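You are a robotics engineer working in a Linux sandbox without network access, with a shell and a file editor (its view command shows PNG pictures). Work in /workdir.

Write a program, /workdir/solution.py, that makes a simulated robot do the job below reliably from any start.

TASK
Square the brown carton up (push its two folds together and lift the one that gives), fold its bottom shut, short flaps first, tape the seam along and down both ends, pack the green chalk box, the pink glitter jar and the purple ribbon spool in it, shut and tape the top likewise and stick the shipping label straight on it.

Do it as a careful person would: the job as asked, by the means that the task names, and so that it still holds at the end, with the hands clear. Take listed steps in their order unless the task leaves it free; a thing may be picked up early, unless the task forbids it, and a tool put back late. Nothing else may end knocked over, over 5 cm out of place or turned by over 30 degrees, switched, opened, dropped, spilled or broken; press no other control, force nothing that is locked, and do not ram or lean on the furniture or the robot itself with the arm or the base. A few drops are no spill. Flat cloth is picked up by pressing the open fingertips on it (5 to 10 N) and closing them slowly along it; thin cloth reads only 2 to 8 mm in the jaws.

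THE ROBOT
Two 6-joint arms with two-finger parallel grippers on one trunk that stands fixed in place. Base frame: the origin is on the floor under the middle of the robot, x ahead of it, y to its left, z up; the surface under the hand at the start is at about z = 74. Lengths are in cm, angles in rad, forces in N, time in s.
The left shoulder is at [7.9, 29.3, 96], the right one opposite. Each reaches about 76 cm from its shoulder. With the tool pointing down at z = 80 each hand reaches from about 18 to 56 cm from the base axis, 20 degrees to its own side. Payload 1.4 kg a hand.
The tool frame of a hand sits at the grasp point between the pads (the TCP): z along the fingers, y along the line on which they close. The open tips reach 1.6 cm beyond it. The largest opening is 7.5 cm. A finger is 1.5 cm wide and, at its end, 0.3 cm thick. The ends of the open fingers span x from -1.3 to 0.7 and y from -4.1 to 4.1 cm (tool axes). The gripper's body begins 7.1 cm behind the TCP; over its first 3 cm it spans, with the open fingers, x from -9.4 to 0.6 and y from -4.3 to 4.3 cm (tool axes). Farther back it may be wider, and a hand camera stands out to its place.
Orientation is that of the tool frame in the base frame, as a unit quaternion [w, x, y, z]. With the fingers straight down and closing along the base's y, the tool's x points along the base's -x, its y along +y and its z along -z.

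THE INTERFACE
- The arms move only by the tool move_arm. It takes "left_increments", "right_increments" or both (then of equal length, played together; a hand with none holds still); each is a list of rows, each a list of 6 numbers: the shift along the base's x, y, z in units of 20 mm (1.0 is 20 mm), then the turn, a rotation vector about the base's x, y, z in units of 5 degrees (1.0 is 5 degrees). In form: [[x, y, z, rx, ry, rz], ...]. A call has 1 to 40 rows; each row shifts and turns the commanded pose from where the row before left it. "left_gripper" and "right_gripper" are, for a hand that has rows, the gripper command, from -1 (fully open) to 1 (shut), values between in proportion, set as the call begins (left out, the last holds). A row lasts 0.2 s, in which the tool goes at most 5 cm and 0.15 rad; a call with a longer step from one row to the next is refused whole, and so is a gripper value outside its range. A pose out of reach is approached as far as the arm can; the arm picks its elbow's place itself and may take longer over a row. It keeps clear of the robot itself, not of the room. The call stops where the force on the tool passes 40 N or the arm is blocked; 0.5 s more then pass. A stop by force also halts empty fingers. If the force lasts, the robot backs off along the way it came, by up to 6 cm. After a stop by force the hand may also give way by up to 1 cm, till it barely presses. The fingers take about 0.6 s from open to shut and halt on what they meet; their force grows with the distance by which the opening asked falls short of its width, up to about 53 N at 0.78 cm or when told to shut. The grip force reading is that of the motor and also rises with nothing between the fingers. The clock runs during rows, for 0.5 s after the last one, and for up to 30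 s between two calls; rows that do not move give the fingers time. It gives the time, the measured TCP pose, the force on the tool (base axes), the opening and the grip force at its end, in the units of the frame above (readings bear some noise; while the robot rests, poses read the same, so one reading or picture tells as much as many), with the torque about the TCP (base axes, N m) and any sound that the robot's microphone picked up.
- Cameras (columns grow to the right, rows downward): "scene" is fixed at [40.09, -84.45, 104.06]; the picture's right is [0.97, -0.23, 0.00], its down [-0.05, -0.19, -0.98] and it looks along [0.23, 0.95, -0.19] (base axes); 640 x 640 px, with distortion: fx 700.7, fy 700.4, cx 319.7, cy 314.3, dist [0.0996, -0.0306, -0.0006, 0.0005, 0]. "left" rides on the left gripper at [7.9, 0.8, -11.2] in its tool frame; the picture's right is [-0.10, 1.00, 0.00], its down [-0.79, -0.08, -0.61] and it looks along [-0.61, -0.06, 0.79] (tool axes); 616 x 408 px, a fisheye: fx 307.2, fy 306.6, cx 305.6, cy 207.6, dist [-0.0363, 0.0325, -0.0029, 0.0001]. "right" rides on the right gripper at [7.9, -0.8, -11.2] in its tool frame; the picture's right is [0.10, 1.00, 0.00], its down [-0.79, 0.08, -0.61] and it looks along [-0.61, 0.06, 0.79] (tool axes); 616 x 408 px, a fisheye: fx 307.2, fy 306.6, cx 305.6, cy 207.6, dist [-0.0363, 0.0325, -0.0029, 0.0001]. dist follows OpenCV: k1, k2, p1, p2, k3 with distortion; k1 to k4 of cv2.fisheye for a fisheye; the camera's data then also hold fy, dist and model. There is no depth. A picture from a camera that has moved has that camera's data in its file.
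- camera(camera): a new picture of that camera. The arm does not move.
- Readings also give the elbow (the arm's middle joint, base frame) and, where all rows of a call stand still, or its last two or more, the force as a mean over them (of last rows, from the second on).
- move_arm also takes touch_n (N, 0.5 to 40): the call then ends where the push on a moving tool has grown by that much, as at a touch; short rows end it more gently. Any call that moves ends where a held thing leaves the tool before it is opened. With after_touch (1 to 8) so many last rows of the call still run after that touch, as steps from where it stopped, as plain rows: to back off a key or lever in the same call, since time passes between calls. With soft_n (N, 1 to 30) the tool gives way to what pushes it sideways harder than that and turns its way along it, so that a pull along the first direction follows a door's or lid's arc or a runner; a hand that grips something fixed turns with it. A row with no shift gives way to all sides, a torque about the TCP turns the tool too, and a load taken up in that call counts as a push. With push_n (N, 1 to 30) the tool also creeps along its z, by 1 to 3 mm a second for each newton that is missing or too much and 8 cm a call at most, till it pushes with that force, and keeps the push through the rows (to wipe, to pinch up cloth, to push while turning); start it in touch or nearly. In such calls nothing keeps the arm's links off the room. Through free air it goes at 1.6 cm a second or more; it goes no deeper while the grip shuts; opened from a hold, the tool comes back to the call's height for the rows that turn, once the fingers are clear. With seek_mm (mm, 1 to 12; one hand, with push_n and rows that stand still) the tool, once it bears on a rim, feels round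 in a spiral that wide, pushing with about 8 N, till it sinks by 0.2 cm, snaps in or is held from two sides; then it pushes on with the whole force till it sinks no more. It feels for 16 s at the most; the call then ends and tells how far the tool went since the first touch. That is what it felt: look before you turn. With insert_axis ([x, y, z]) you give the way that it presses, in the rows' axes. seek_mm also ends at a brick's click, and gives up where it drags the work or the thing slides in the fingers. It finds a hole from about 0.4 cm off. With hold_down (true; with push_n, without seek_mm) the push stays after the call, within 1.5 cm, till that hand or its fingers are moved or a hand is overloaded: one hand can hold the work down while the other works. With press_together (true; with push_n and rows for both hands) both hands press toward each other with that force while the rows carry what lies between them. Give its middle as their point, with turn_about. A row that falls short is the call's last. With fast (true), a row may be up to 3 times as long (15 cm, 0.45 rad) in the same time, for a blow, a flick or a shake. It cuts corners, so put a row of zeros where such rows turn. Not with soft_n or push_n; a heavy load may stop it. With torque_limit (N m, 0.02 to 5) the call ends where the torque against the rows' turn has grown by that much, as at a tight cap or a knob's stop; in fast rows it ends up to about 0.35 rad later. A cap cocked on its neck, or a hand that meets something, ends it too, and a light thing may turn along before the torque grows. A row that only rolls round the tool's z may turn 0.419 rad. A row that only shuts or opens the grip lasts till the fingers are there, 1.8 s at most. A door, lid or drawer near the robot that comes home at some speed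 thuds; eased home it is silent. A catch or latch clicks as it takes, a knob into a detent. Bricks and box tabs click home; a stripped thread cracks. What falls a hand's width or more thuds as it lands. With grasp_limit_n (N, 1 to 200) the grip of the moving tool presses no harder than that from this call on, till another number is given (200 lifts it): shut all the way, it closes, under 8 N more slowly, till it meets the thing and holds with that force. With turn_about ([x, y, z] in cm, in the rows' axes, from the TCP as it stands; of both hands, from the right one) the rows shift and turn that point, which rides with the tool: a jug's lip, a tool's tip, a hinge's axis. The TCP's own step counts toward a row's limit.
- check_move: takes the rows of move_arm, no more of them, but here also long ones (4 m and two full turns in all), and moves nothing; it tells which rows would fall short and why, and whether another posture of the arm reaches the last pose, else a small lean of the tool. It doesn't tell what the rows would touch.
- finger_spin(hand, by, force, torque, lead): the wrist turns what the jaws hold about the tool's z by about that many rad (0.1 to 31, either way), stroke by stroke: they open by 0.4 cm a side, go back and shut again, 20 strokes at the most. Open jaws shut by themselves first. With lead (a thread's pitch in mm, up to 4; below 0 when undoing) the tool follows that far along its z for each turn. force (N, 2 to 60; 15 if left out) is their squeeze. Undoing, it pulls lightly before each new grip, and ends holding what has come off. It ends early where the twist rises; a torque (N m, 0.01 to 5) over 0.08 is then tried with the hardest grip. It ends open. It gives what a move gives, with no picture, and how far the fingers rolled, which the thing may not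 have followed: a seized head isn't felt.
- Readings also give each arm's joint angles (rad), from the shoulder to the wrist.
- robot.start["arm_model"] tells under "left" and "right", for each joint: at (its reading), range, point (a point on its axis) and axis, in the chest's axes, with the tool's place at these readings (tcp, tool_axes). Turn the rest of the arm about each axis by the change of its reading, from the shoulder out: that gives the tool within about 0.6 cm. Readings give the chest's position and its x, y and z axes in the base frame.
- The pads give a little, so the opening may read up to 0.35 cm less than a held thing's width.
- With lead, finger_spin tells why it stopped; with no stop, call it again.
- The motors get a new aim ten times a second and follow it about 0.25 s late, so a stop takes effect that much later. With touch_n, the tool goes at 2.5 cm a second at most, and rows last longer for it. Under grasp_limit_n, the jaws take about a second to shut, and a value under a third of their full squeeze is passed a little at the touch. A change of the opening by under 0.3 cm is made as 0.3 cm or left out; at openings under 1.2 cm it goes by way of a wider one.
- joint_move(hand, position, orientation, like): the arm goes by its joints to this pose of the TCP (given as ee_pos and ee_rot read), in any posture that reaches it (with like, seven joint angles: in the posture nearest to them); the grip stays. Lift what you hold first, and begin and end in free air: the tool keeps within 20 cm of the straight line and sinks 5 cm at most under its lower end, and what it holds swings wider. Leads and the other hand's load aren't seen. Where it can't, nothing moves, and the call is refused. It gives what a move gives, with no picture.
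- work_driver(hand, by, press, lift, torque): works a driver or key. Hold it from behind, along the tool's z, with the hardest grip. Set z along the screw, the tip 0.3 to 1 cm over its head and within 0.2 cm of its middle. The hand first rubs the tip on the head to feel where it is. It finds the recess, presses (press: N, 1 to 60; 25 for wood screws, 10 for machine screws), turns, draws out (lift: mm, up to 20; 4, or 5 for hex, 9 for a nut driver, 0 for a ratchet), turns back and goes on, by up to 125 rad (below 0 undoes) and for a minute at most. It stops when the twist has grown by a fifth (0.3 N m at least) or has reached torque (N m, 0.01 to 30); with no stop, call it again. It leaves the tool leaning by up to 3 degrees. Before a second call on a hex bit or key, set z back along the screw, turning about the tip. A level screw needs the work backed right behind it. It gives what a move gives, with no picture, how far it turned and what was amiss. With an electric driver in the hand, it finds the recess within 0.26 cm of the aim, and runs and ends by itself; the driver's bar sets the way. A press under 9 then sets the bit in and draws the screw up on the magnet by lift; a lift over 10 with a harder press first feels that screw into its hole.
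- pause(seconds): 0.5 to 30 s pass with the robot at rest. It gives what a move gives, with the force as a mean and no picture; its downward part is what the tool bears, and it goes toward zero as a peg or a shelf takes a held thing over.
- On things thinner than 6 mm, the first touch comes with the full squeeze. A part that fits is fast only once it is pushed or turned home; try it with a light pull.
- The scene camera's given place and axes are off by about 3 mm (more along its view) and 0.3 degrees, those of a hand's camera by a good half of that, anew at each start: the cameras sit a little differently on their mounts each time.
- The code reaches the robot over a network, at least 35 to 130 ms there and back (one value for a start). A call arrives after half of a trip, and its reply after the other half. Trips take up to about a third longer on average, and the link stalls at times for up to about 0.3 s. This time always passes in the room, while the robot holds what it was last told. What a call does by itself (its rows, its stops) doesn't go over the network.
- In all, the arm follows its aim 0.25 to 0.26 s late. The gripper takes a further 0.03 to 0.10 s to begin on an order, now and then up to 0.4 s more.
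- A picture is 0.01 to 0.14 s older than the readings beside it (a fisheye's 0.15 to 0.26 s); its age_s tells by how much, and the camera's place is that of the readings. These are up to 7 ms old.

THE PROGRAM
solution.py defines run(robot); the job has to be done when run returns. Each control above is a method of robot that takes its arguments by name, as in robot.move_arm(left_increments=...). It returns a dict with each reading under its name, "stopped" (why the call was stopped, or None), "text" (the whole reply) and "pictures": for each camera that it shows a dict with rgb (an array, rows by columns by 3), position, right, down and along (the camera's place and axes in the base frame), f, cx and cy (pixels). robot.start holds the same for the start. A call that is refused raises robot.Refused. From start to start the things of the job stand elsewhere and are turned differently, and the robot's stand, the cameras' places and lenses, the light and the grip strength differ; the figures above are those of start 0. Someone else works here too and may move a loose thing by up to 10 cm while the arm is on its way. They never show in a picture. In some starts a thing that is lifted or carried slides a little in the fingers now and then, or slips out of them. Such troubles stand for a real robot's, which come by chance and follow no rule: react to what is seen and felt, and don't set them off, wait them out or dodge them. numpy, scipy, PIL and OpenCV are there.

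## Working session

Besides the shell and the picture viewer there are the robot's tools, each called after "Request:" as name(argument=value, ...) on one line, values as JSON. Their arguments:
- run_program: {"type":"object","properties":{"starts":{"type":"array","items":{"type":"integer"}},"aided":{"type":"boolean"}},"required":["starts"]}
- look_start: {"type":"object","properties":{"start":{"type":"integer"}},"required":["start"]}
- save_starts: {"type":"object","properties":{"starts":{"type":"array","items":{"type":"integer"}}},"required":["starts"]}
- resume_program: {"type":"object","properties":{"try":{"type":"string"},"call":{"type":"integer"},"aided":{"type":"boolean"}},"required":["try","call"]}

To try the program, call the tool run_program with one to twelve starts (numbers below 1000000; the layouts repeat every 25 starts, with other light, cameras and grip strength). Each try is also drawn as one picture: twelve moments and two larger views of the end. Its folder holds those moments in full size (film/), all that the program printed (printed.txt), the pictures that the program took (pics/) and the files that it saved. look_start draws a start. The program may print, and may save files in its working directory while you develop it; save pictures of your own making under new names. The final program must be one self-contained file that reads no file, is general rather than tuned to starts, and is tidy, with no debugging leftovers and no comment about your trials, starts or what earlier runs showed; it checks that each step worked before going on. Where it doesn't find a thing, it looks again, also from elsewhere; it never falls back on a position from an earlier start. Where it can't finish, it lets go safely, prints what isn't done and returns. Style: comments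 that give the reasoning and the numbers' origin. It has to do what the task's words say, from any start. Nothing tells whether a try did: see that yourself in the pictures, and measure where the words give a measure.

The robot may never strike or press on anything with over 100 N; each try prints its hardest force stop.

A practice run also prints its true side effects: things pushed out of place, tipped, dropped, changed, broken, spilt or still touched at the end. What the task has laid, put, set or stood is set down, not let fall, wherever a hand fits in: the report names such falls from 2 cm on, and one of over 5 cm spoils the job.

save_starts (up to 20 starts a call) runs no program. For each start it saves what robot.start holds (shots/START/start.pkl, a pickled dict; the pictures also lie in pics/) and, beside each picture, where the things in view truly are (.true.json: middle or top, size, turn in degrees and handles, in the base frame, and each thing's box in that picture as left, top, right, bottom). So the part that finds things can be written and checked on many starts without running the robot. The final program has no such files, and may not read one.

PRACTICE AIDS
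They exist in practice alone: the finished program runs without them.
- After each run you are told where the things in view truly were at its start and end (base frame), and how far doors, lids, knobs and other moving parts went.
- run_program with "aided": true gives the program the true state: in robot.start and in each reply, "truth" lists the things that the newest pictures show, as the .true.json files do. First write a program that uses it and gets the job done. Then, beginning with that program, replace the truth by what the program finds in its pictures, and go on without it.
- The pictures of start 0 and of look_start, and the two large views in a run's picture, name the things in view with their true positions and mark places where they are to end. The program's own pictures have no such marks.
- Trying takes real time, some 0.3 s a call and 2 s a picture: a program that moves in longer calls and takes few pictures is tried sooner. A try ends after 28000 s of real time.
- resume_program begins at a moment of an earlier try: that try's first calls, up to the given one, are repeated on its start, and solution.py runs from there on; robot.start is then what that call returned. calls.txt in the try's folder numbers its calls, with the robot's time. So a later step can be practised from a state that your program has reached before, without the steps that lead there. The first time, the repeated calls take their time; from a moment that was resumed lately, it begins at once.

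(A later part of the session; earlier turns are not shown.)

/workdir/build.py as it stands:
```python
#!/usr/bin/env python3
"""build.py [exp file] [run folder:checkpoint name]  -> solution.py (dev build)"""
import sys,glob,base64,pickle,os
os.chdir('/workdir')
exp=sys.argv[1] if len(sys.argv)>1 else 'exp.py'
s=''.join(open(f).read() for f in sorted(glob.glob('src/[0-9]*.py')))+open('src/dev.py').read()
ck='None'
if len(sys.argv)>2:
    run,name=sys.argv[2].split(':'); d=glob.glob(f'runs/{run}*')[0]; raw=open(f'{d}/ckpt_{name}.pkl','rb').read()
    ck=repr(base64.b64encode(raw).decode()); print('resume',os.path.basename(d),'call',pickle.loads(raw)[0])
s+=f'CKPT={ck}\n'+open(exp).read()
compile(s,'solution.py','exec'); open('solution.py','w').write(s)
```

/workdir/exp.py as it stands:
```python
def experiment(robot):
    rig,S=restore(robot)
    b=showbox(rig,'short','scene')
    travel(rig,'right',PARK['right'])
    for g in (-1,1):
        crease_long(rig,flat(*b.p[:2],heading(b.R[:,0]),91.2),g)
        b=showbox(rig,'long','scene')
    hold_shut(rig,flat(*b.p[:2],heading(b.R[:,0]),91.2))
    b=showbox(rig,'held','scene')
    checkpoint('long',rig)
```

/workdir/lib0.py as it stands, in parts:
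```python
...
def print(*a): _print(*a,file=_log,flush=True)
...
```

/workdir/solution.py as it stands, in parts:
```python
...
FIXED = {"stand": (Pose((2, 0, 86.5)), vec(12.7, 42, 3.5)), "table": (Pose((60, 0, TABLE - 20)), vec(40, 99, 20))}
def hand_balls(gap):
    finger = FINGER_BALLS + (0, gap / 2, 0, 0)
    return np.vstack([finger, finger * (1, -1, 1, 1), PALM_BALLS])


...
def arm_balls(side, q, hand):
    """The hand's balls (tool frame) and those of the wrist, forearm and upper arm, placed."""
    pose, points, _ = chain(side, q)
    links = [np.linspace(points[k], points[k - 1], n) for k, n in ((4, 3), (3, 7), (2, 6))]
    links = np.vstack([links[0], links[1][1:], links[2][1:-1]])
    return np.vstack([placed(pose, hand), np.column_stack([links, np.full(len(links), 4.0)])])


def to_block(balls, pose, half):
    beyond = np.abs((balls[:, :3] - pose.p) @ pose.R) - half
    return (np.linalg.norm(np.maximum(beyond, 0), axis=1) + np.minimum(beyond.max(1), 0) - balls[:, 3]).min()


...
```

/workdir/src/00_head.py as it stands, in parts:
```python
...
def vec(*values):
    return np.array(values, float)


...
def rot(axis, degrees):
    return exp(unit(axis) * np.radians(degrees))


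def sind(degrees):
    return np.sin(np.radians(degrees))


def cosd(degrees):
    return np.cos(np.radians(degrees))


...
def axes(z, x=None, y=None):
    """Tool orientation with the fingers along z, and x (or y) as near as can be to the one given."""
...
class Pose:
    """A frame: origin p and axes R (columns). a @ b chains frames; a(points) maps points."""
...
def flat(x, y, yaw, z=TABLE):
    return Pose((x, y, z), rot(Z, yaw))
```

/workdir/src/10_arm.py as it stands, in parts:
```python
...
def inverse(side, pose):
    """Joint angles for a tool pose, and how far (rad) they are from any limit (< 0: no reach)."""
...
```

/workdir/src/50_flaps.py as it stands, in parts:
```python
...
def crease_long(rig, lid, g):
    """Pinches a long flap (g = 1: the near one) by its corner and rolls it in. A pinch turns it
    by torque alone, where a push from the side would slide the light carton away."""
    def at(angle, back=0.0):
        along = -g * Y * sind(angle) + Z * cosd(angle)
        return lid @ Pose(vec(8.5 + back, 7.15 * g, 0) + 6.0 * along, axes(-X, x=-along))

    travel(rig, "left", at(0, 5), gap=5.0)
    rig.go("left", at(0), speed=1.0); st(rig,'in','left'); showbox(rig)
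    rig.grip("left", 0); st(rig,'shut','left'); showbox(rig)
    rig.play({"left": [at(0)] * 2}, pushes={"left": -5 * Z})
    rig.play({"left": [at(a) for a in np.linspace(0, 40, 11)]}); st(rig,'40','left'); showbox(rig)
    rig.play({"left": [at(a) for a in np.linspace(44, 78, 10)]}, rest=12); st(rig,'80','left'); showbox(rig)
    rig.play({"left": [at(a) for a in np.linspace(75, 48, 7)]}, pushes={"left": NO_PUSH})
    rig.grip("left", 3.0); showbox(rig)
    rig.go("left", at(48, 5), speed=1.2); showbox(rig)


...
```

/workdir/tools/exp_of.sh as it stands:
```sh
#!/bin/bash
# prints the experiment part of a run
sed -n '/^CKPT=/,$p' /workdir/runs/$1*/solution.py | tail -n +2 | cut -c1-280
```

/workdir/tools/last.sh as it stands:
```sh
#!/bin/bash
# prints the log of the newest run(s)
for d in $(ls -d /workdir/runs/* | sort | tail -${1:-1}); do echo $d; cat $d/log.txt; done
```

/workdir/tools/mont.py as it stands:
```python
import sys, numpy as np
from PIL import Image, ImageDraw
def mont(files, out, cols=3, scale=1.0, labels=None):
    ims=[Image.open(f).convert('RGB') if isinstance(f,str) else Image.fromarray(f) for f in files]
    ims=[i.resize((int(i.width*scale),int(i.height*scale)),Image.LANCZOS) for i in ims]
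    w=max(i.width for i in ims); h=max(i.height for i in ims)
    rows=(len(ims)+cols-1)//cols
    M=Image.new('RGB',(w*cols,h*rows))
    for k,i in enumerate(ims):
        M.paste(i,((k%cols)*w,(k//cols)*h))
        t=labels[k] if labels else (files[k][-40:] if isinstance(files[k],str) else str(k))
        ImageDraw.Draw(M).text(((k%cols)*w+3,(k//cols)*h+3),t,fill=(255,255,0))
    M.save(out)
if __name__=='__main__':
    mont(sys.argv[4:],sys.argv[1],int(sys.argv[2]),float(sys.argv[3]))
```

```bash
cd /workdir && python3 - <<'EOF'
exec(open('/workdir/tools/dev.py').read())
for zz,c in ((84.4,(46.4,-12.7,132)),(84.4,(49,-15,132))):
 for lean,x,r in ((66,8.8,6),(72,8.7,6),(78,8.6,6),(72,8.7,5.3)):
  lid=flat(*c,zz)
  for g in (1,-1):
    def at(angle, back=0.0):
        along = -g * Y * sind(angle) + Z * cosd(angle); z=-X*sind(lean)-along*cosd(lean)
        return lid @ Pose(vec(x, 7.15 * g, 0) + r * along-back*z, axes(z, x=-along))
    o=[]
    for a,b in ((0,5),(0,0),(30,0),(45,0),(60,0),(70,0),(76,0),(45,4)):
        q,m=inverse('left',at(a,b)); B=arm_balls('left',q,hand_balls(0.3)); 
        opp=[(lid@Pose((0,-7.15*g,0),rot(X,-g*t))@Pose((0,0,3.5)),vec(9.66,.18,3.5)) for t in (0,45)]
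        o.append([m]+[to_block(B[:-4],*k) for k in [FIXED['stand']]+opp+[(lid+-5.3*Z,vec(10.35,7.3,5.2))]])
    print(c,lean,x,r,g,np.min(o,0),np.array(o)[:,0])
EOF
```

```text
(46.4, -12.7, 132) 66 8.8 6 1 [ 0.2   5.62 -0.17 -0.03 -0.13] [0.72 0.88 0.83 0.69 0.47 0.31 0.2  0.68]
(46.4, -12.7, 132) 66 8.8 6 -1 [ 0.17  2.37 -0.17 -0.03 -0.13] [0.75 0.91 0.83 0.66 0.44 0.27 0.17 0.65]
(46.4, -12.7, 132) 72 8.7 6 1 [ 0.1   5.82  0.74  0.12 -0.17] [0.62 0.79 0.65 0.5  0.32 0.18 0.1  0.47]
(46.4, -12.7, 132) 72 8.7 6 -1 [ 0.08  2.56  0.74  0.12 -0.17] [0.65 0.81 0.64 0.49 0.3  0.16 0.08 0.45]
(46.4, -12.7, 132) 78 8.6 6 1 [ 0.01  6.16  1.62  0.32 -0.21] [0.54 0.57 0.45 0.33 0.18 0.08 0.01 0.26]
(46.4, -12.7, 132) 78 8.6 6 -1 [-0.01  2.78  1.62  0.32 -0.21] [ 0.56  0.59  0.45  0.32  0.17  0.06 -0.01  0.25]
(46.4, -12.7, 132) 72 8.7 5.3 1 [ 0.09  5.82  0.74  0.76 -0.33] [0.61 0.76 0.62 0.48 0.3  0.17 0.09 0.44]
(46.4, -12.7, 132) 72 8.7 5.3 -1 [ 0.07  2.88  0.74  0.76 -0.33] [0.64 0.78 0.62 0.47 0.28 0.15 0.07 0.42]
(49, -15, 132) 66 8.8 6 1 [ 0.31  8.22 -0.17 -0.03 -0.13] [0.86 1.04 0.91 0.76 0.56 0.41 0.31 0.74]
(49, -15, 132) 66 8.8 6 -1 [ 0.27  4.48 -0.17 -0.03 -0.13] [0.9  1.07 0.9  0.74 0.53 0.37 0.27 0.71]
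(49, -15, 132) 72 8.7 6 1 [ 0.21  8.42  0.74  0.12 -0.17] [0.76 0.85 0.72 0.59 0.42 0.29 0.21 0.54]
(49, -15, 132) 72 8.7 6 -1 [ 0.18  4.57  0.74  0.12 -0.17] [0.8  0.87 0.71 0.57 0.39 0.26 0.18 0.52]
(49, -15, 132) 78 8.6 6 1 [ 0.13  8.2   1.62  0.32 -0.21] [0.59 0.64 0.53 0.42 0.29 0.19 0.13 0.35]
(49, -15, 132) 78 8.6 6 -1 [ 0.11  4.84  1.62  0.32 -0.21] [0.61 0.66 0.53 0.41 0.27 0.17 0.11 0.33]
(49, -15, 132) 72 8.7 5.3 1 [ 0.2   8.42  0.74  0.76 -0.33] [0.75 0.83 0.7  0.57 0.4  0.28 0.2  0.52]
(49, -15, 132) 72 8.7 5.3 -1 [ 0.18  4.9   0.74  0.76 -0.33] [0.79 0.84 0.69 0.55 0.38 0.25 0.18 0.5 ]
```

```bash
cd /workdir && python3 - <<'EOF'
s=open('/workdir/src/50_flaps.py').read()
s=s.replace('''        return lid @ Pose(vec(8.5 + back, 7.15 * g, 0) + 6.0 * along, axes(-X, x=-along))''','''        z = -X * cosd(17) - along * sind(17)
        return lid @ Pose(vec(8.7, 7.15 * g, 0) + 5.4 * along - back * z, axes(z, x=-along))''')
s=s.replace("np.linspace(44, 78, 10)","np.linspace(44, 76, 10)").replace("np.linspace(75, 48, 7)","np.linspace(72, 46, 7)").replace("at(48, 5)","at(46, 5)")
open('/workdir/src/50_flaps.py','w').write(s)
EOF
./build.py exp.py 042:short
```

```text
resume 042_start8 call 107
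```

Request:
resume_program(try="042_start8", call=107, aided=true)

```text
start 8: the program ran to its end; ended at 244 s after 27 calls; force stops 0; side effects: prize carton back bottom is still touched; prize carton front bottom is still touched; picture: runs/045_start8/film.png
truly, at the start (base frame, cm): brown carton middle [47.0, -15.0, 74.2], turned -90.0 degrees; green chalk box middle [43.2, 24.5, 75.2], turned 86.0 degrees; brown carton inside top [42.5, -15.0, 81.3], turned -90.0 degrees; pink glitter jar middle [36.2, 15.4, 75.8], turned -156.0 degrees; purple ribbon spool middle [64.9, 1.5, 75.4], turned -24.0 degrees; shipping label middle [58.8, 12.5, 81.5], turned -90.0 degrees; brown carton left bottom flap middle [38.8, -12.0, 74.8], turned to 0.0 degrees (shut 90.0, open 0.0); brown carton front bottom flap middle [38.4, -15.0, 74.2], turned to 0.0 degrees (shut 90.0, open 0.0); brown carton left wall middle [47.0, -12.0, 74.8], turned to 2.0 degrees (shut 90.0, open 0.0); brown carton back bottom flap middle [38.4, -29.0, 75.1], turned to 0.0 degrees (shut 90.0, open 0.0); brown carton back wall middle [47.0, -29.0, 75.1], turned to 178.0 degrees (shut 90.0, open 0.0); brown carton left top flap middle [55.2, -12.0, 74.8], turned to 0.0 degrees (shut 90.0, open 0.0); label feeder middle [62.1, 12.5, 77.7], turned -90.0 degrees; brown carton front top flap middle [55.6, -15.0, 74.2], turned to 0.0 degrees (shut 90.0, open 0.0); brown carton back top flap middle [55.6, -29.0, 75.1], turned to 0.0 degrees (shut 90.0, open 0.0)
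truly, at the end (base frame, cm): brown carton middle [39.9, -17.0, 86.1], turned -46.0 degrees; green chalk box middle [43.2, 24.5, 75.2], turned 86.0 degrees; brown carton inside top [45.0, -12.0, 90.6], turned -46.0 degrees; pink glitter jar middle [36.2, 15.4, 75.8], turned -156.0 degrees; purple ribbon spool middle [64.9, 1.5, 75.4], turned -24.0 degrees; shipping label middle [58.8, 12.5, 81.5], turned -90.0 degrees; brown carton left bottom flap middle [40.5, -7.6, 90.8], turned to 90.2 degrees (shut 90.0, open 0.0); brown carton front bottom flap middle [42.5, -14.6, 91.2], turned to 90.4 degrees (shut 90.0, open 0.0); brown carton back bottom flap middle [48.1, -10.0, 91.2], turned to 89.8 degrees (shut 90.0, open 0.0); brown carton left wall middle [38.2, -5.0, 86.1], turned to 87.2 degrees (shut 90.0, open 0.0); brown carton right bottom flap middle [50.0, -16.9, 90.8], turned to 90.9 degrees (shut 90.0, open 0.0); brown carton back wall middle [50.6, -7.5, 86.1], turned to 92.8 degrees (shut 90.0, open 0.0); brown carton right wall middle [52.4, -19.6, 86.1], turned to 87.2 degrees (shut 90.0, open 0.0); brown carton left top flap middle [38.4, -5.3, 77.9], turned to 6.3 degrees (shut 90.0, open 0.0); brown carton front top flap middle [39.9, -17.0, 77.5], turned to 0.5 degrees (shut 90.0, open 0.0); brown carton back top flap middle [50.6, -7.5, 77.5], turned to 1.0 degrees (shut 90.0, open 0.0)
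truly, parts that move: brown carton left bottom flap turns from 90 (shut) to 0 (open) degrees: 0 at the start, 0 to 90.2 on the way, 90.2 at the end; brown carton front bottom flap turns from 90 (shut) to 0 (open) degrees: 0 at the start, -1.5 to 90.4 on the way, 90.4 at the end; brown carton left wall turns from 90 (shut) to 0 (open) degrees: 2 at the start, 2 to 88.4 on the way, 87.2 at the end; brown carton back bottom flap turns from 90 (shut) to 0 (open) degrees: 0 at the start, -5.2 to 89.8 on the way, 89.8 at the end; brown carton back wall turns from 90 (shut) to 0 (open) degrees: 178 at the start, 91.6 to 178 on the way, 92.8 at the end; brown carton left top flap turns from 90 (shut) to 0 (open) degrees: 0 at the start, 0 to 6.4 on the way, 6.3 at the end; brown carton front top flap turns from 90 (shut) to 0 (open) degrees: 0 at the start, 0 to 0.5 on the way, 0.5 at the end; brown carton back top flap turns from 90 (shut) to 0 (open) degrees: 0 at the start, 0 to 1.2 on the way, 1 at the end
```

```bash
cd /workdir && tools/last.sh | sed 's/np.float64//g'
```

```text
/workdir/runs/045_start8
  #108 short box 46.3 -12.7 86.1 yaw 132 z -0.0 -0.0 -10.0 bB=-5 fB=-2 fT=0 lB=89 lT=6 rB=91 rT=0 rW=88
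#111 in l tip 46.6 -2.3 95.6 lag -0.2 0.3 -0.6 (0 1 1) F (-4 3 1) g 4.97
  #111  box 46.3 -12.7 86.1 yaw 132 z -0.0 0.0 -10.0 bB=-5 bT=0 fB=-2 fT=0 lB=89 lT=6 rB=91 rW=88
#112 shut l tip 46.8 -2.4 95.8 lag -0.0 0.2 -0.4 (0 0 1) F (-2 1 1) g 0.26
  #112  box 46.1 -13.0 86.2 yaw 134 z -0.0 -0.0 -10.0 bB=0 bT=0 fB=-1 fT=0 lB=89 lT=6 rB=91 rW=87
#114 40 l tip 44.5 -4.4 95.5 lag 0.1 0.3 0.4 (-1 -2 1) F (-2 2 11) g 0.27
  #114  box 46.0 -12.9 86.3 yaw 134 z 0.1 -0.1 -10.0 bB=40 bT=0 fB=-1 fT=0 lB=89 lT=6 rB=91 rW=87
#115 80 l tip 43.0 -5.7 93.0 lag -0.2 0.1 0.5 (-1 -3 0) F (-1 2 9) g 0.27
  #115  box 45.9 -12.9 86.3 yaw 133 z 0.1 -0.2 -10.0 bB=77 bT=1 fB=-1 fT=0 lB=89 lT=6 rB=91 rW=88
  #117  box 46.1 -12.9 86.1 yaw 133 z -0.0 -0.0 -10.0 bB=41 bT=1 fB=-1 fT=0 lB=89 lT=6 rB=91 rW=87
  #118  box 46.1 -12.9 86.1 yaw 133 z -0.0 -0.0 -10.0 bB=41 bT=1 fB=-1 fT=0 lB=89 lT=6 rB=91 rW=87
  #119 long box 46.1 -12.9 86.1 yaw 133 z -0.0 -0.0 -10.0 bB=41 bT=1 fB=-1 fT=0 lB=89 lT=6 rB=91 rW=87
#121 in l tip 35.9 -12.1 95.5 lag -0.1 0.5 -0.7 (0 0 1) F (-3 4 1) g 4.97
  #121  box 46.1 -12.9 86.1 yaw 133 z -0.0 -0.0 -10.0 bB=41 bT=1 fB=-1 fT=0 lB=89 lT=6 rB=91 rW=87
#122 shut l tip 36.0 -12.2 95.7 lag 0.0 0.4 -0.5 (0 0 1) F (-2 2 0) g 0.26
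  #122  box 45.9 -13.0 86.2 yaw 134 z -0.0 -0.0 -10.0 bB=41 bT=1 fB=0 fT=0 lB=89 lT=6 rB=91 rW=87
#124 40 l tip 38.3 -10.2 94.7 lag -0.0 0.1 -0.4 (0 0 1) F (0 -1 6) g 0.26
  #124  box 46.0 -12.8 86.1 yaw 134 z -0.0 0.0 -10.0 bB=41 bT=1 fB=39 fT=0 lB=89 lT=6 rB=91 rW=88
#125 80 l tip 39.4 -9.1 92.0 lag -0.2 0.1 -0.4 (1 0 0) F (-2 0 6) g 0.26
  #125  box 46.1 -12.6 86.1 yaw 133 z -0.0 -0.0 -10.0 bB=41 bT=1 fB=76 fT=0 lB=89 lT=6 rB=91 rW=88
  #127  box 46.1 -12.7 86.1 yaw 133 z -0.0 -0.0 -10.0 bB=41 bT=1 fB=41 fT=0 lB=89 lT=6 rB=91 rW=87
  #128  box 46.1 -12.7 86.1 yaw 133 z -0.0 -0.0 -10.0 bB=41 bT=1 fB=41 fT=0 lB=89 lT=6 rB=91 rW=87
  #129 long box 46.1 -12.7 86.1 yaw 133 z -0.0 -0.0 -10.0 bB=41 bT=1 fB=41 fT=0 lB=89 lT=6 rB=91 rW=87
#131 on l tip 43.8 -9.9 95.3 lag 0.2 0.2 0.2 (0 -1 1) F (6 -6 4) g 7.5
  #131  box 46.1 -12.7 86.1 yaw 133 z -0.0 -0.0 -10.0 bB=47 bT=1 fB=42 fT=0 lB=89 lT=6 rB=91 rW=87
#132 half l tip 44.1 -10.3 94.2 lag 0.4 -0.2 0.6 (-1 -3 1) F (-2 2 5) g 5.54
  #132  box 46.1 -12.7 86.1 yaw 133 z -0.0 -0.0 -10.0 bB=66 bT=1 fB=61 fT=0 lB=89 lT=6 rB=91 rW=87
#133 down l tip 44.2 -10.3 92.4 lag 0.5 -0.2 0.6 (-1 -3 1) F (-4 4 15) g 4.49
  #133  box 46.1 -12.7 86.1 yaw 133 z -0.0 -0.0 -10.0 bB=90 bT=1 fB=90 fT=0 lB=90 lT=6 rB=91 rW=87
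  #134 held box 46.1 -12.7 86.1 yaw 133 z -0.0 -0.0 -10.0 bB=90 bT=1 fB=90 fT=0 lB=90 lT=6 rB=91 rW=87
CKPT long 134 243.8
```

```bash
cd /workdir
for n in 035 036 038; do echo "== $n"; tools/exp_of.sh $n | grep -v '^def \(gunp\|grasp\|lying\|gt\|hold\|mover\)' | tail -32; cat runs/${n}*/log.txt | cut -c1-170; done; grep -n -A12 GUNS tools/clear.py | head -40
```

```text
== 035
    a=vec(sind(psi),0,-cosd(psi)); b=vec(-cosd(psi),0,-sind(psi))
    return L@Pose((x,y,z),np.column_stack([a,b,np.cross(a,b)]))
    t=rig.robot.truth.get('blue tape gun'); note('   gun',t and (t['centre'],t['yaw'],t['tilt']),[ (k,v) for k,v in rig.robot.truth.items() if 'tape' in k and 'gun' not in k])
    a=rig.arms['right']; a.weight=w; a.weight_at=g.inv()(vec(-12,5,0))
def run(robot):
    rig,S=restore(robot); r='right'; l='left'; arm=rig.arms[r]
    b=showbox(rig,'','scene'); L=flat(*b.p[:2],heading(b.R[:,0]),91.4)
    G=lying(51.9+0.9,-55.1-0.4,10); g=grasp(-23,10,0)
    rig.shift(r,(0,-12,4))
    rig.play({r:rig.swing(r,G@g+12*Z)},{r:6}); rig.go(r,G@g,speed=1); rig.grip(r,0); hold(rig,g)
    G2=lying(44,-52,60)
    rig.go(r,G@g+3*Z,G2@g+3*Z,speed=1.5); rig.go(r,G2@g,speed=0.7); hold(rig,g,0); rig.grip(r,6); rig.shift(r,8*Z)
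    g=grasp(-19,5,1); note(arm.joints(G2@g))
    rig.play({r:rig.swing(r,G2@g+8*Z)},rest=2); gt(rig)
    rig.go(r,G2@g,speed=1); st(rig,'at',r); rig.grip(r,0); hold(rig,g); st(rig,'grip',r)
    rig.shift(r,(0,0,20),speed=1.5); st(rig,'lift',r)
    H=lambda z: L@tip_at(vec(5,0,z),aslant(l,40,85))
    rig.play({l:rig.swing(l,H(7))},{l:5.5}); rig.go(l,H(2.5),speed=1); st(rig,'h',l); showbox(rig)
    rig.go(l,H(0),speed=0.6,push=-10*Z,rest=2); st(rig,'h',l); showbox(rig)
    P=gunp(L,-16,-4.5,-20)@g; note(arm.joints(P))
    rig.play({r:rig.swing(r,P+8*Z)}); rig.go(r,P,rest=2); st(rig,'over',r); shot(rig,'scene'); gt(rig); shot(rig,l); shot(rig,r)
    checkpoint('gun',rig,g=g,L=L)
  #151  box 44.6 -8.8 86.1 yaw 91 z 0.0 0.0 -10.0 bB=52 bT=1 fB=52 fT=0 lB=99 lT=6 rB=98 rW=91
(array([-0.76,  0.98,  1.25,  0.96,  1.44,  1.26]), np.float64(0.5722735252071675))
   gun ([43.4, -52.0, 76.9], 61.0, 0) []
#161 at r tip 43.1 -57.0 74.9 lag 0.1 0.0 0.0 (0 0 0) F (0 0 2) g 5.98
#162 grip r tip 43.1 -57.1 74.6 lag 0.0 -0.1 -0.3 (0 0 0) F (-1 2 2) g 2.18
  !! margin 162 right -0.22 [-0.76  0.96  0.48  1.75  1.44  1.26]
#163 lift r tip 47.4 -61.1 94.5 lag 4.3 -4.1 -0.4 (-9 -9 0) F (-6 6 -7) g 2.18
#165 h l tip 44.9 -3.7 94.3 lag 0.3 0.1 0.4 (-1 -2 1) F (7 -2 5) g 5.5
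  #165  box 44.7 -8.8 86.1 yaw 91 z -0.0 0.0 -10.0 bB=61 fB=62 fT=0 lB=99 lT=6 rB=98 rW=91
#166 h l tip 45.6 -3.7 92.6 lag 1.0 0.1 1.2 (-1 -4 1) F (1 1 17) g 5.49
  #166  box 44.6 -8.8 86.1 yaw 91 z -0.0 0.0 -10.0 bB=81 fB=91 fT=0 lB=99 lT=6 rB=98 rW=91
(array([ 0.42, -0.29,  2.49, -0.51,  1.98, -0.39]), np.float64(0.5685874014698222))
  !! margin 166 right -0.14 [-0.71  0.9   0.56  1.67  1.46  1.2 ]
#168 over r tip 46.8 -21.4 105.0 lag 0.1 0.0 -0.8 (-1 2 0) F (-1 -1 -2) g 2.18
   gun ([43.9, -24.1, 101.9], -91.0, 89) []
CKPT gun 171 359.1
== 036
    a=vec(sind(psi),0,-cosd(psi)); b=vec(-cosd(psi),0,-sind(psi))
    return L@Pose((x,y,z),np.column_stack([a,b,np.cross(a,b)]))
    t=rig.robot.truth.get('blue tape gun'); note('   gun',t and (t['centre'],t['yaw'],t['tilt']),[ (k,v) for k,v in rig.robot.truth.items() if 'tape' in k and 'gun' not in k])
    a=rig.arms['right']; a.weight=w; a.weight_at=g.inv()(vec(-12,5,0))
def run(robot):
    rig,S=restore(robot); r='right'; l='left'; arm=rig.arms[r]; g=S['g']; L=S['L']
    rig.look('scene')
    rig.go(l,L@tip_at(vec(5,0,0),aslant(l,40,93)),push=-12*Z,rest=1); st(rig,'h',l); showbox(rig)
    arm.push_at=RP=g.inv()(vec(0,0,0))
    def mv(x,z,psi,F,tag='',pic=False,speed=0.5):
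        rig.go(r,gunp(L,x,z,psi)@g,speed=speed,spin=0.06,push=L.R@vec(F[0],0,F[1]),rest=2 if pic else 0)
        note(f'#{rig.robot.n}',tag,'at',f1(L.inv()(rig.where(r)(RP))),'lag',f1(rig.lag(r,RP)@L.R),'F',f0(rig.reply['right_wrist_force']@L.R)); showbox(rig)
        if pic: shot(rig,'left')
    mv(-11.2,-4.5,-20,(0,0),'touch')
    mv(-11.55,-4.5,-20,(4,0),'press',True)
    mv(-11.55,-2,-20,(4,0),'up')
    mv(-11.55,0,-25,(4,0),'up',True)
    mv(-11.2,0.85,-30,(3,-3),'round')
    mv(-10.35,1.2,-35,(1,-6),'top')
    mv(-7.5,1.2,-40,(1,-8),'top',True)
    checkpoint('ontop',rig,g=g,L=L)
    rig.go(l,rig.aim(l),push=(0,0,0)); rig.go(l,rig.aim(l)+(0,4,4)); showbox(rig)
    q=vantage(rig,'left',L(vec(0,0,0)),vec(-0.1,-1,-0.25),38,aim=unit((-0.35,0,1))); rig.play({l:rig.swing(l,q)},rest=2)
    mv(0,1.2,-45,(1,-8),'mid',True); shot(rig,'scene')
    mv(9,1.2,-50,(1,-8),'end',True); shot(rig,'scene'); gt(rig)
    checkpoint('end',rig,g=g,L=L)
#173 h l tip 45.7 -3.8 92.2 lag 1.1 0.0 0.8 (-1 -4 2) F (-4 2 12) g 5.45
  #173  box 44.6 -8.8 86.1 yaw 91 z -0.0 -0.0 -10.0 bB=91 fB=91 fT=0 lB=99 rB=98 rT=0 rW=91
#174 touch at -11.9 0.3 -5.1 lag -0.7 0.3 -0.6 F (-4 3 -5)
  #174  box 44.6 -8.8 86.1 yaw 91 z -0.0 -0.0 -10.0 bB=91 fB=91 fT=0 lB=99 rB=98 rT=0 rW=91
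#175 press at -11.8 0.3 -5.1 lag -0.2 0.3 -0.6 F (0 -3 -4)
  #175  box 44.7 -8.8 86.1 yaw 91 z -0.0 -0.0 -10.0 bB=91 fB=91 fT=0 lB=99 rB=98 rT=0 rW=91
  SOUND 177 ['rip']
#177 up at -11.6 0.4 -3.1 lag -0.0 0.4 -1.1 F (-3 0 -7)
  #177  box 44.7 -8.8 86.1 yaw 91 z 0.0 0.0 -10.0 bB=91 bT=2 fB=91 lB=99 lT=6 rB=98 rW=91
  SOUND 178 ['rip']
#178 up at -10.9 -0.3 -0.1 lag 0.6 -0.3 -0.1 F (-5 1 -4)
  #178  box 44.7 -8.8 86.1 yaw 91 z 0.0 0.0 -10.0 bB=91 bT=2 fB=91 lB=99 lT=6 rB=98 rW=91
#180 round at -8.2 -0.7 0.5 lag 3.0 -0.7 -0.3 F (-3 2 -1)
  #180  box 44.7 -8.8 86.1 yaw 91 z 0.0 0.0 -10.0 bB=91 bT=2 fB=91 lB=99 lT=6 rB=98 rW=91
  SOUND 181 ['rip']
#181 top at -8.1 -0.7 0.7 lag 2.3 -0.7 -0.5 F (-2 2 1)
  #181  box 44.7 -8.8 86.1 yaw 91 z 0.0 0.0 -10.0 bB=91 bT=2 fB=91 lB=99 lT=6 rB=98 rW=91
  SOUND 182 ['rip']
#182 top at -6.8 -0.4 0.7 lag 0.7 -0.4 -0.5 F (-6 0 4)
  #182  box 44.7 -8.8 86.1 yaw 91 z 0.0 0.0 -10.0 bB=91 bT=2 fB=91 lB=99 lT=6 rB=98 rW=91
CKPT ontop 183 374.0
  STOP 184 row 1 (row 1: the arm would meet the other arm; short by 4.0 cm and 0.122 rad)
  SOUND 185 ['rip']
  #185  box 44.4 -6.4 86.1 yaw 95 z 0.0 0.0 -10.0 bB=91 bT=0 fB=91 fT=0 lB=99 lT=6 rB=98
  SOUND 186 ['snap']
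#187 mid at 2.0 0.3 -2.8 lag 2.0 0.3 -4.0 F (-4 2 -4)
  #187  box 43.2 5.9 86.1 yaw 99 z 0.0 0.0 -10.0 bB=91 bT=1 fB=91 lB=99 lT=6 rB=98 rW=91
  STOP 190 row 21 (row 21: the arm would meet the other arm; short by 0.4 cm and 0.0 rad)
#190 end at 9.6 0.3 -2.0 lag 0.0 0.0 0.0 F (-15 5 -3)
  #190  box 41.0 12.7 86.2 yaw 95 z 0.0 -0.0 -10.0 bB=91 bT=1 fB=91 lB=99 lT=7 rB=98 rW=91
   gun ([43.2, 7.8, 103.2], -91.0, 91) []
CKPT end 192 387.6
== 038
    a=vec(sind(psi),0,-cosd(psi)); b=vec(-cosd(psi),0,-sind(psi))
    return L@Pose((x,y,z),np.column_stack([a,b,np.cross(a,b)]))
    t=rig.robot.truth.get('blue tape gun'); note('   gun',t and (t['centre'],t['yaw'],t['tilt']),[ (k,v) for k,v in rig.robot.truth.items() if 'tape' in k and 'gun' not in k])
    a=rig.arms['right']; a.weight=w; a.weight_at=g.inv()(vec(-12,5,0))
    r='right'; rig.arms[r].push_at=RP=g.inv()(vec(0,0,0))
    def mv(x,z,psi,F,tag='',pic=False,speed=0.5,y=0):
        rig.go(r,gunp(L,x,z,psi,y)@g,speed=speed,spin=0.05,push=L.R@vec(F[0],0,F[1]),rest=2 if pic else 0)
        w=L.inv()@rig.where(r)@g.inv(); b=L.inv()@true_box(rig)
        note(f'#{rig.robot.n}',tag,(x,z,psi),'at',f1(w.p),'psi %.0f'%np.degrees(np.arctan2(w.R[0,0],-w.R[2,0])),'F',f0(rig.reply['right_wrist_force']@L.R),'box',f1(b.p),'tilt',f0(b.R[:2,2]*57))
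        if pic: shot(rig,'left')
    return mv
def run(robot):
    rig,S=restore(robot); r='right'; l='left'; arm=rig.arms[r]; g=S['g']; L=S['L']
    rig.look('scene'); mv=mover(rig,L,g)
    q=vantage(rig,'left',L(vec(10,0,-2)),vec(-0.25,-1,0.05),30,aim=unit((-0.3,0,1))); note(q.p,q.R); rig.play({l:rig.line(l,rig.aim(l)+(0,10,0),q)},{l:7.5},rest=2)
    mv(-1,0.6,-30,(0.5,-4)); mv(3,0.6,-40,(0.5,-4)); mv(8,0.6,-50,(0.5,-4),pic=True)
    checkpoint('far',rig,g=g,L=L)
    mv(10.3,0.9,-55,(0.5,-1)); mv(11.3,0.5,-60,(0,0)); mv(11.4,-1,-60,(0,-0.5),pic=True); mv(11.3,-3,-60,(0,-0.5)); mv(11.3,-5,-60,(0,-0.5),pic=True)
    for psi in (-50,-40,-30,-20): mv(11.3,-5,psi,(0,-0.5))
    mv(14,-5,-20,(0,0),pic=True); mv(16,5,-20,(0,0),pic=True); shot(rig,'scene')
!! no vantage left [44.52  1.23 89.4 ] [-0.25 -1.    0.05] -0.33
[44.62 18.77 89.84] [[ 0.96  0.29  0.03]
 [ 0.04 -0.03 -1.  ]
 [-0.29  0.96 -0.04]]
  !! margin 187 left -1.02 [-0.2   0.68  1.73  1.51  0.19 -3.07]
  STOP 188 row 18 (row 18: joint 6 at its end (1 is at the shoulder); short by 0.5 cm and 0.14 rad)
  SOUND 188 ['rip']
#189  (-1, 0.6, -30) at -0.2 -0.4 0.6 psi -29 F (-5 3 -2) box 0.3 0.0 -5.3 tilt (0 0)
  SOUND 190 ['rip, rip']
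#190  (3, 0.6, -40) at 3.0 -0.1 0.6 psi -40 F (-5 2 0) box 0.3 0.1 -5.3 tilt (0 0)
  SOUND 191 ['rip, rip']
#191  (8, 0.6, -50) at 7.9 -0.1 0.7 psi -51 F (-6 2 0) box 0.3 0.1 -5.3 tilt (0 0)
CKPT far 192 397.0
  SOUND 193 ['rip']
#193  (10.3, 0.9, -55) at 10.9 -0.2 0.1 psi -54 F (-12 4 -5) box 0.3 0.0 -5.3 tilt (0 0)
#194  (11.3, 0.5, -60) at 11.0 -0.1 0.5 psi -61 F (-5 2 -3) box 0.3 0.0 -5.3 tilt (0 0)
#195  (11.4, -1, -60) at 11.5 -0.2 -1.4 psi -60 F (-1 0 -2) box 0.2 0.0 -5.3 tilt (0 0)
#197  (11.3, -3, -60) at 11.4 -0.1 -3.5 psi -59 F (-5 2 -2) box 0.2 0.1 -5.3 tilt (0 0)
#198  (11.3, -5, -60) at 12.0 -0.3 -4.6 psi -57 F (1 1 -1) box 0.2 0.1 -5.3 tilt (0 0)
#200  (11.3, -5, -50) at 11.4 -0.0 -6.0 psi -50 F (8 -4 -6) box 0.1 0.1 -5.3 tilt (0 0)
#201  (11.3, -5, -40) at 11.1 0.1 -6.0 psi -41 F (6 -4 -5) box -0.1 0.0 -5.3 tilt (0 0)
#202  (11.3, -5, -30) at 11.6 -0.1 -5.9 psi -30 F (5 -2 -7) box -0.3 0.1 -5.3 tilt (0 0)
#203  (11.3, -5, -20) at 11.7 -0.0 -5.6 psi -20 F (0 0 -3) box -1.0 0.0 -5.3 tilt (0 0)
#204  (14, -5, -20) at 13.7 0.1 -5.3 psi -21 F (-4 0 -4) box -1.0 0.1 -5.3 tilt (0 0)
  SOUND 206 ['snap']
#206  (16, 5, -20) at 15.9 -0.1 4.7 psi -20 F (-5 2 -6) box -1.0 0.1 -5.3 tilt (0 0)
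12:GUNS=np.array([(0,0,c,1.4) for c in(-1.8,0,1.8)]+[(-3,1.5,c,1.8) for c in(-1.5,1.5)]+[(-10.5+3.2*np.cos(t),6.2+3.2*np.sin(t),0,3.0) for t in np.arange(0,6.2,0.8)]+[(a,3.35,0,2.0) for a in np.arange(-29,-14,2.5)])
13:def gun_spheres(G): return np.c_[G(GUNS[:,:3]),GUNS[:,3]]
14-def gapof(A,B): return (np.linalg.norm(A[:,None,:3]-B[None,:,:3],axis=2)-A[:,None,3]-B[None,:,3]).min()
15-def slab(A):
16-    d=np.maximum(np.abs(A[:,:3]-(2,0,86.5))-(12,42,2.8),0); return (np.linalg.norm(d,axis=1)-A[:,3]).min()
```

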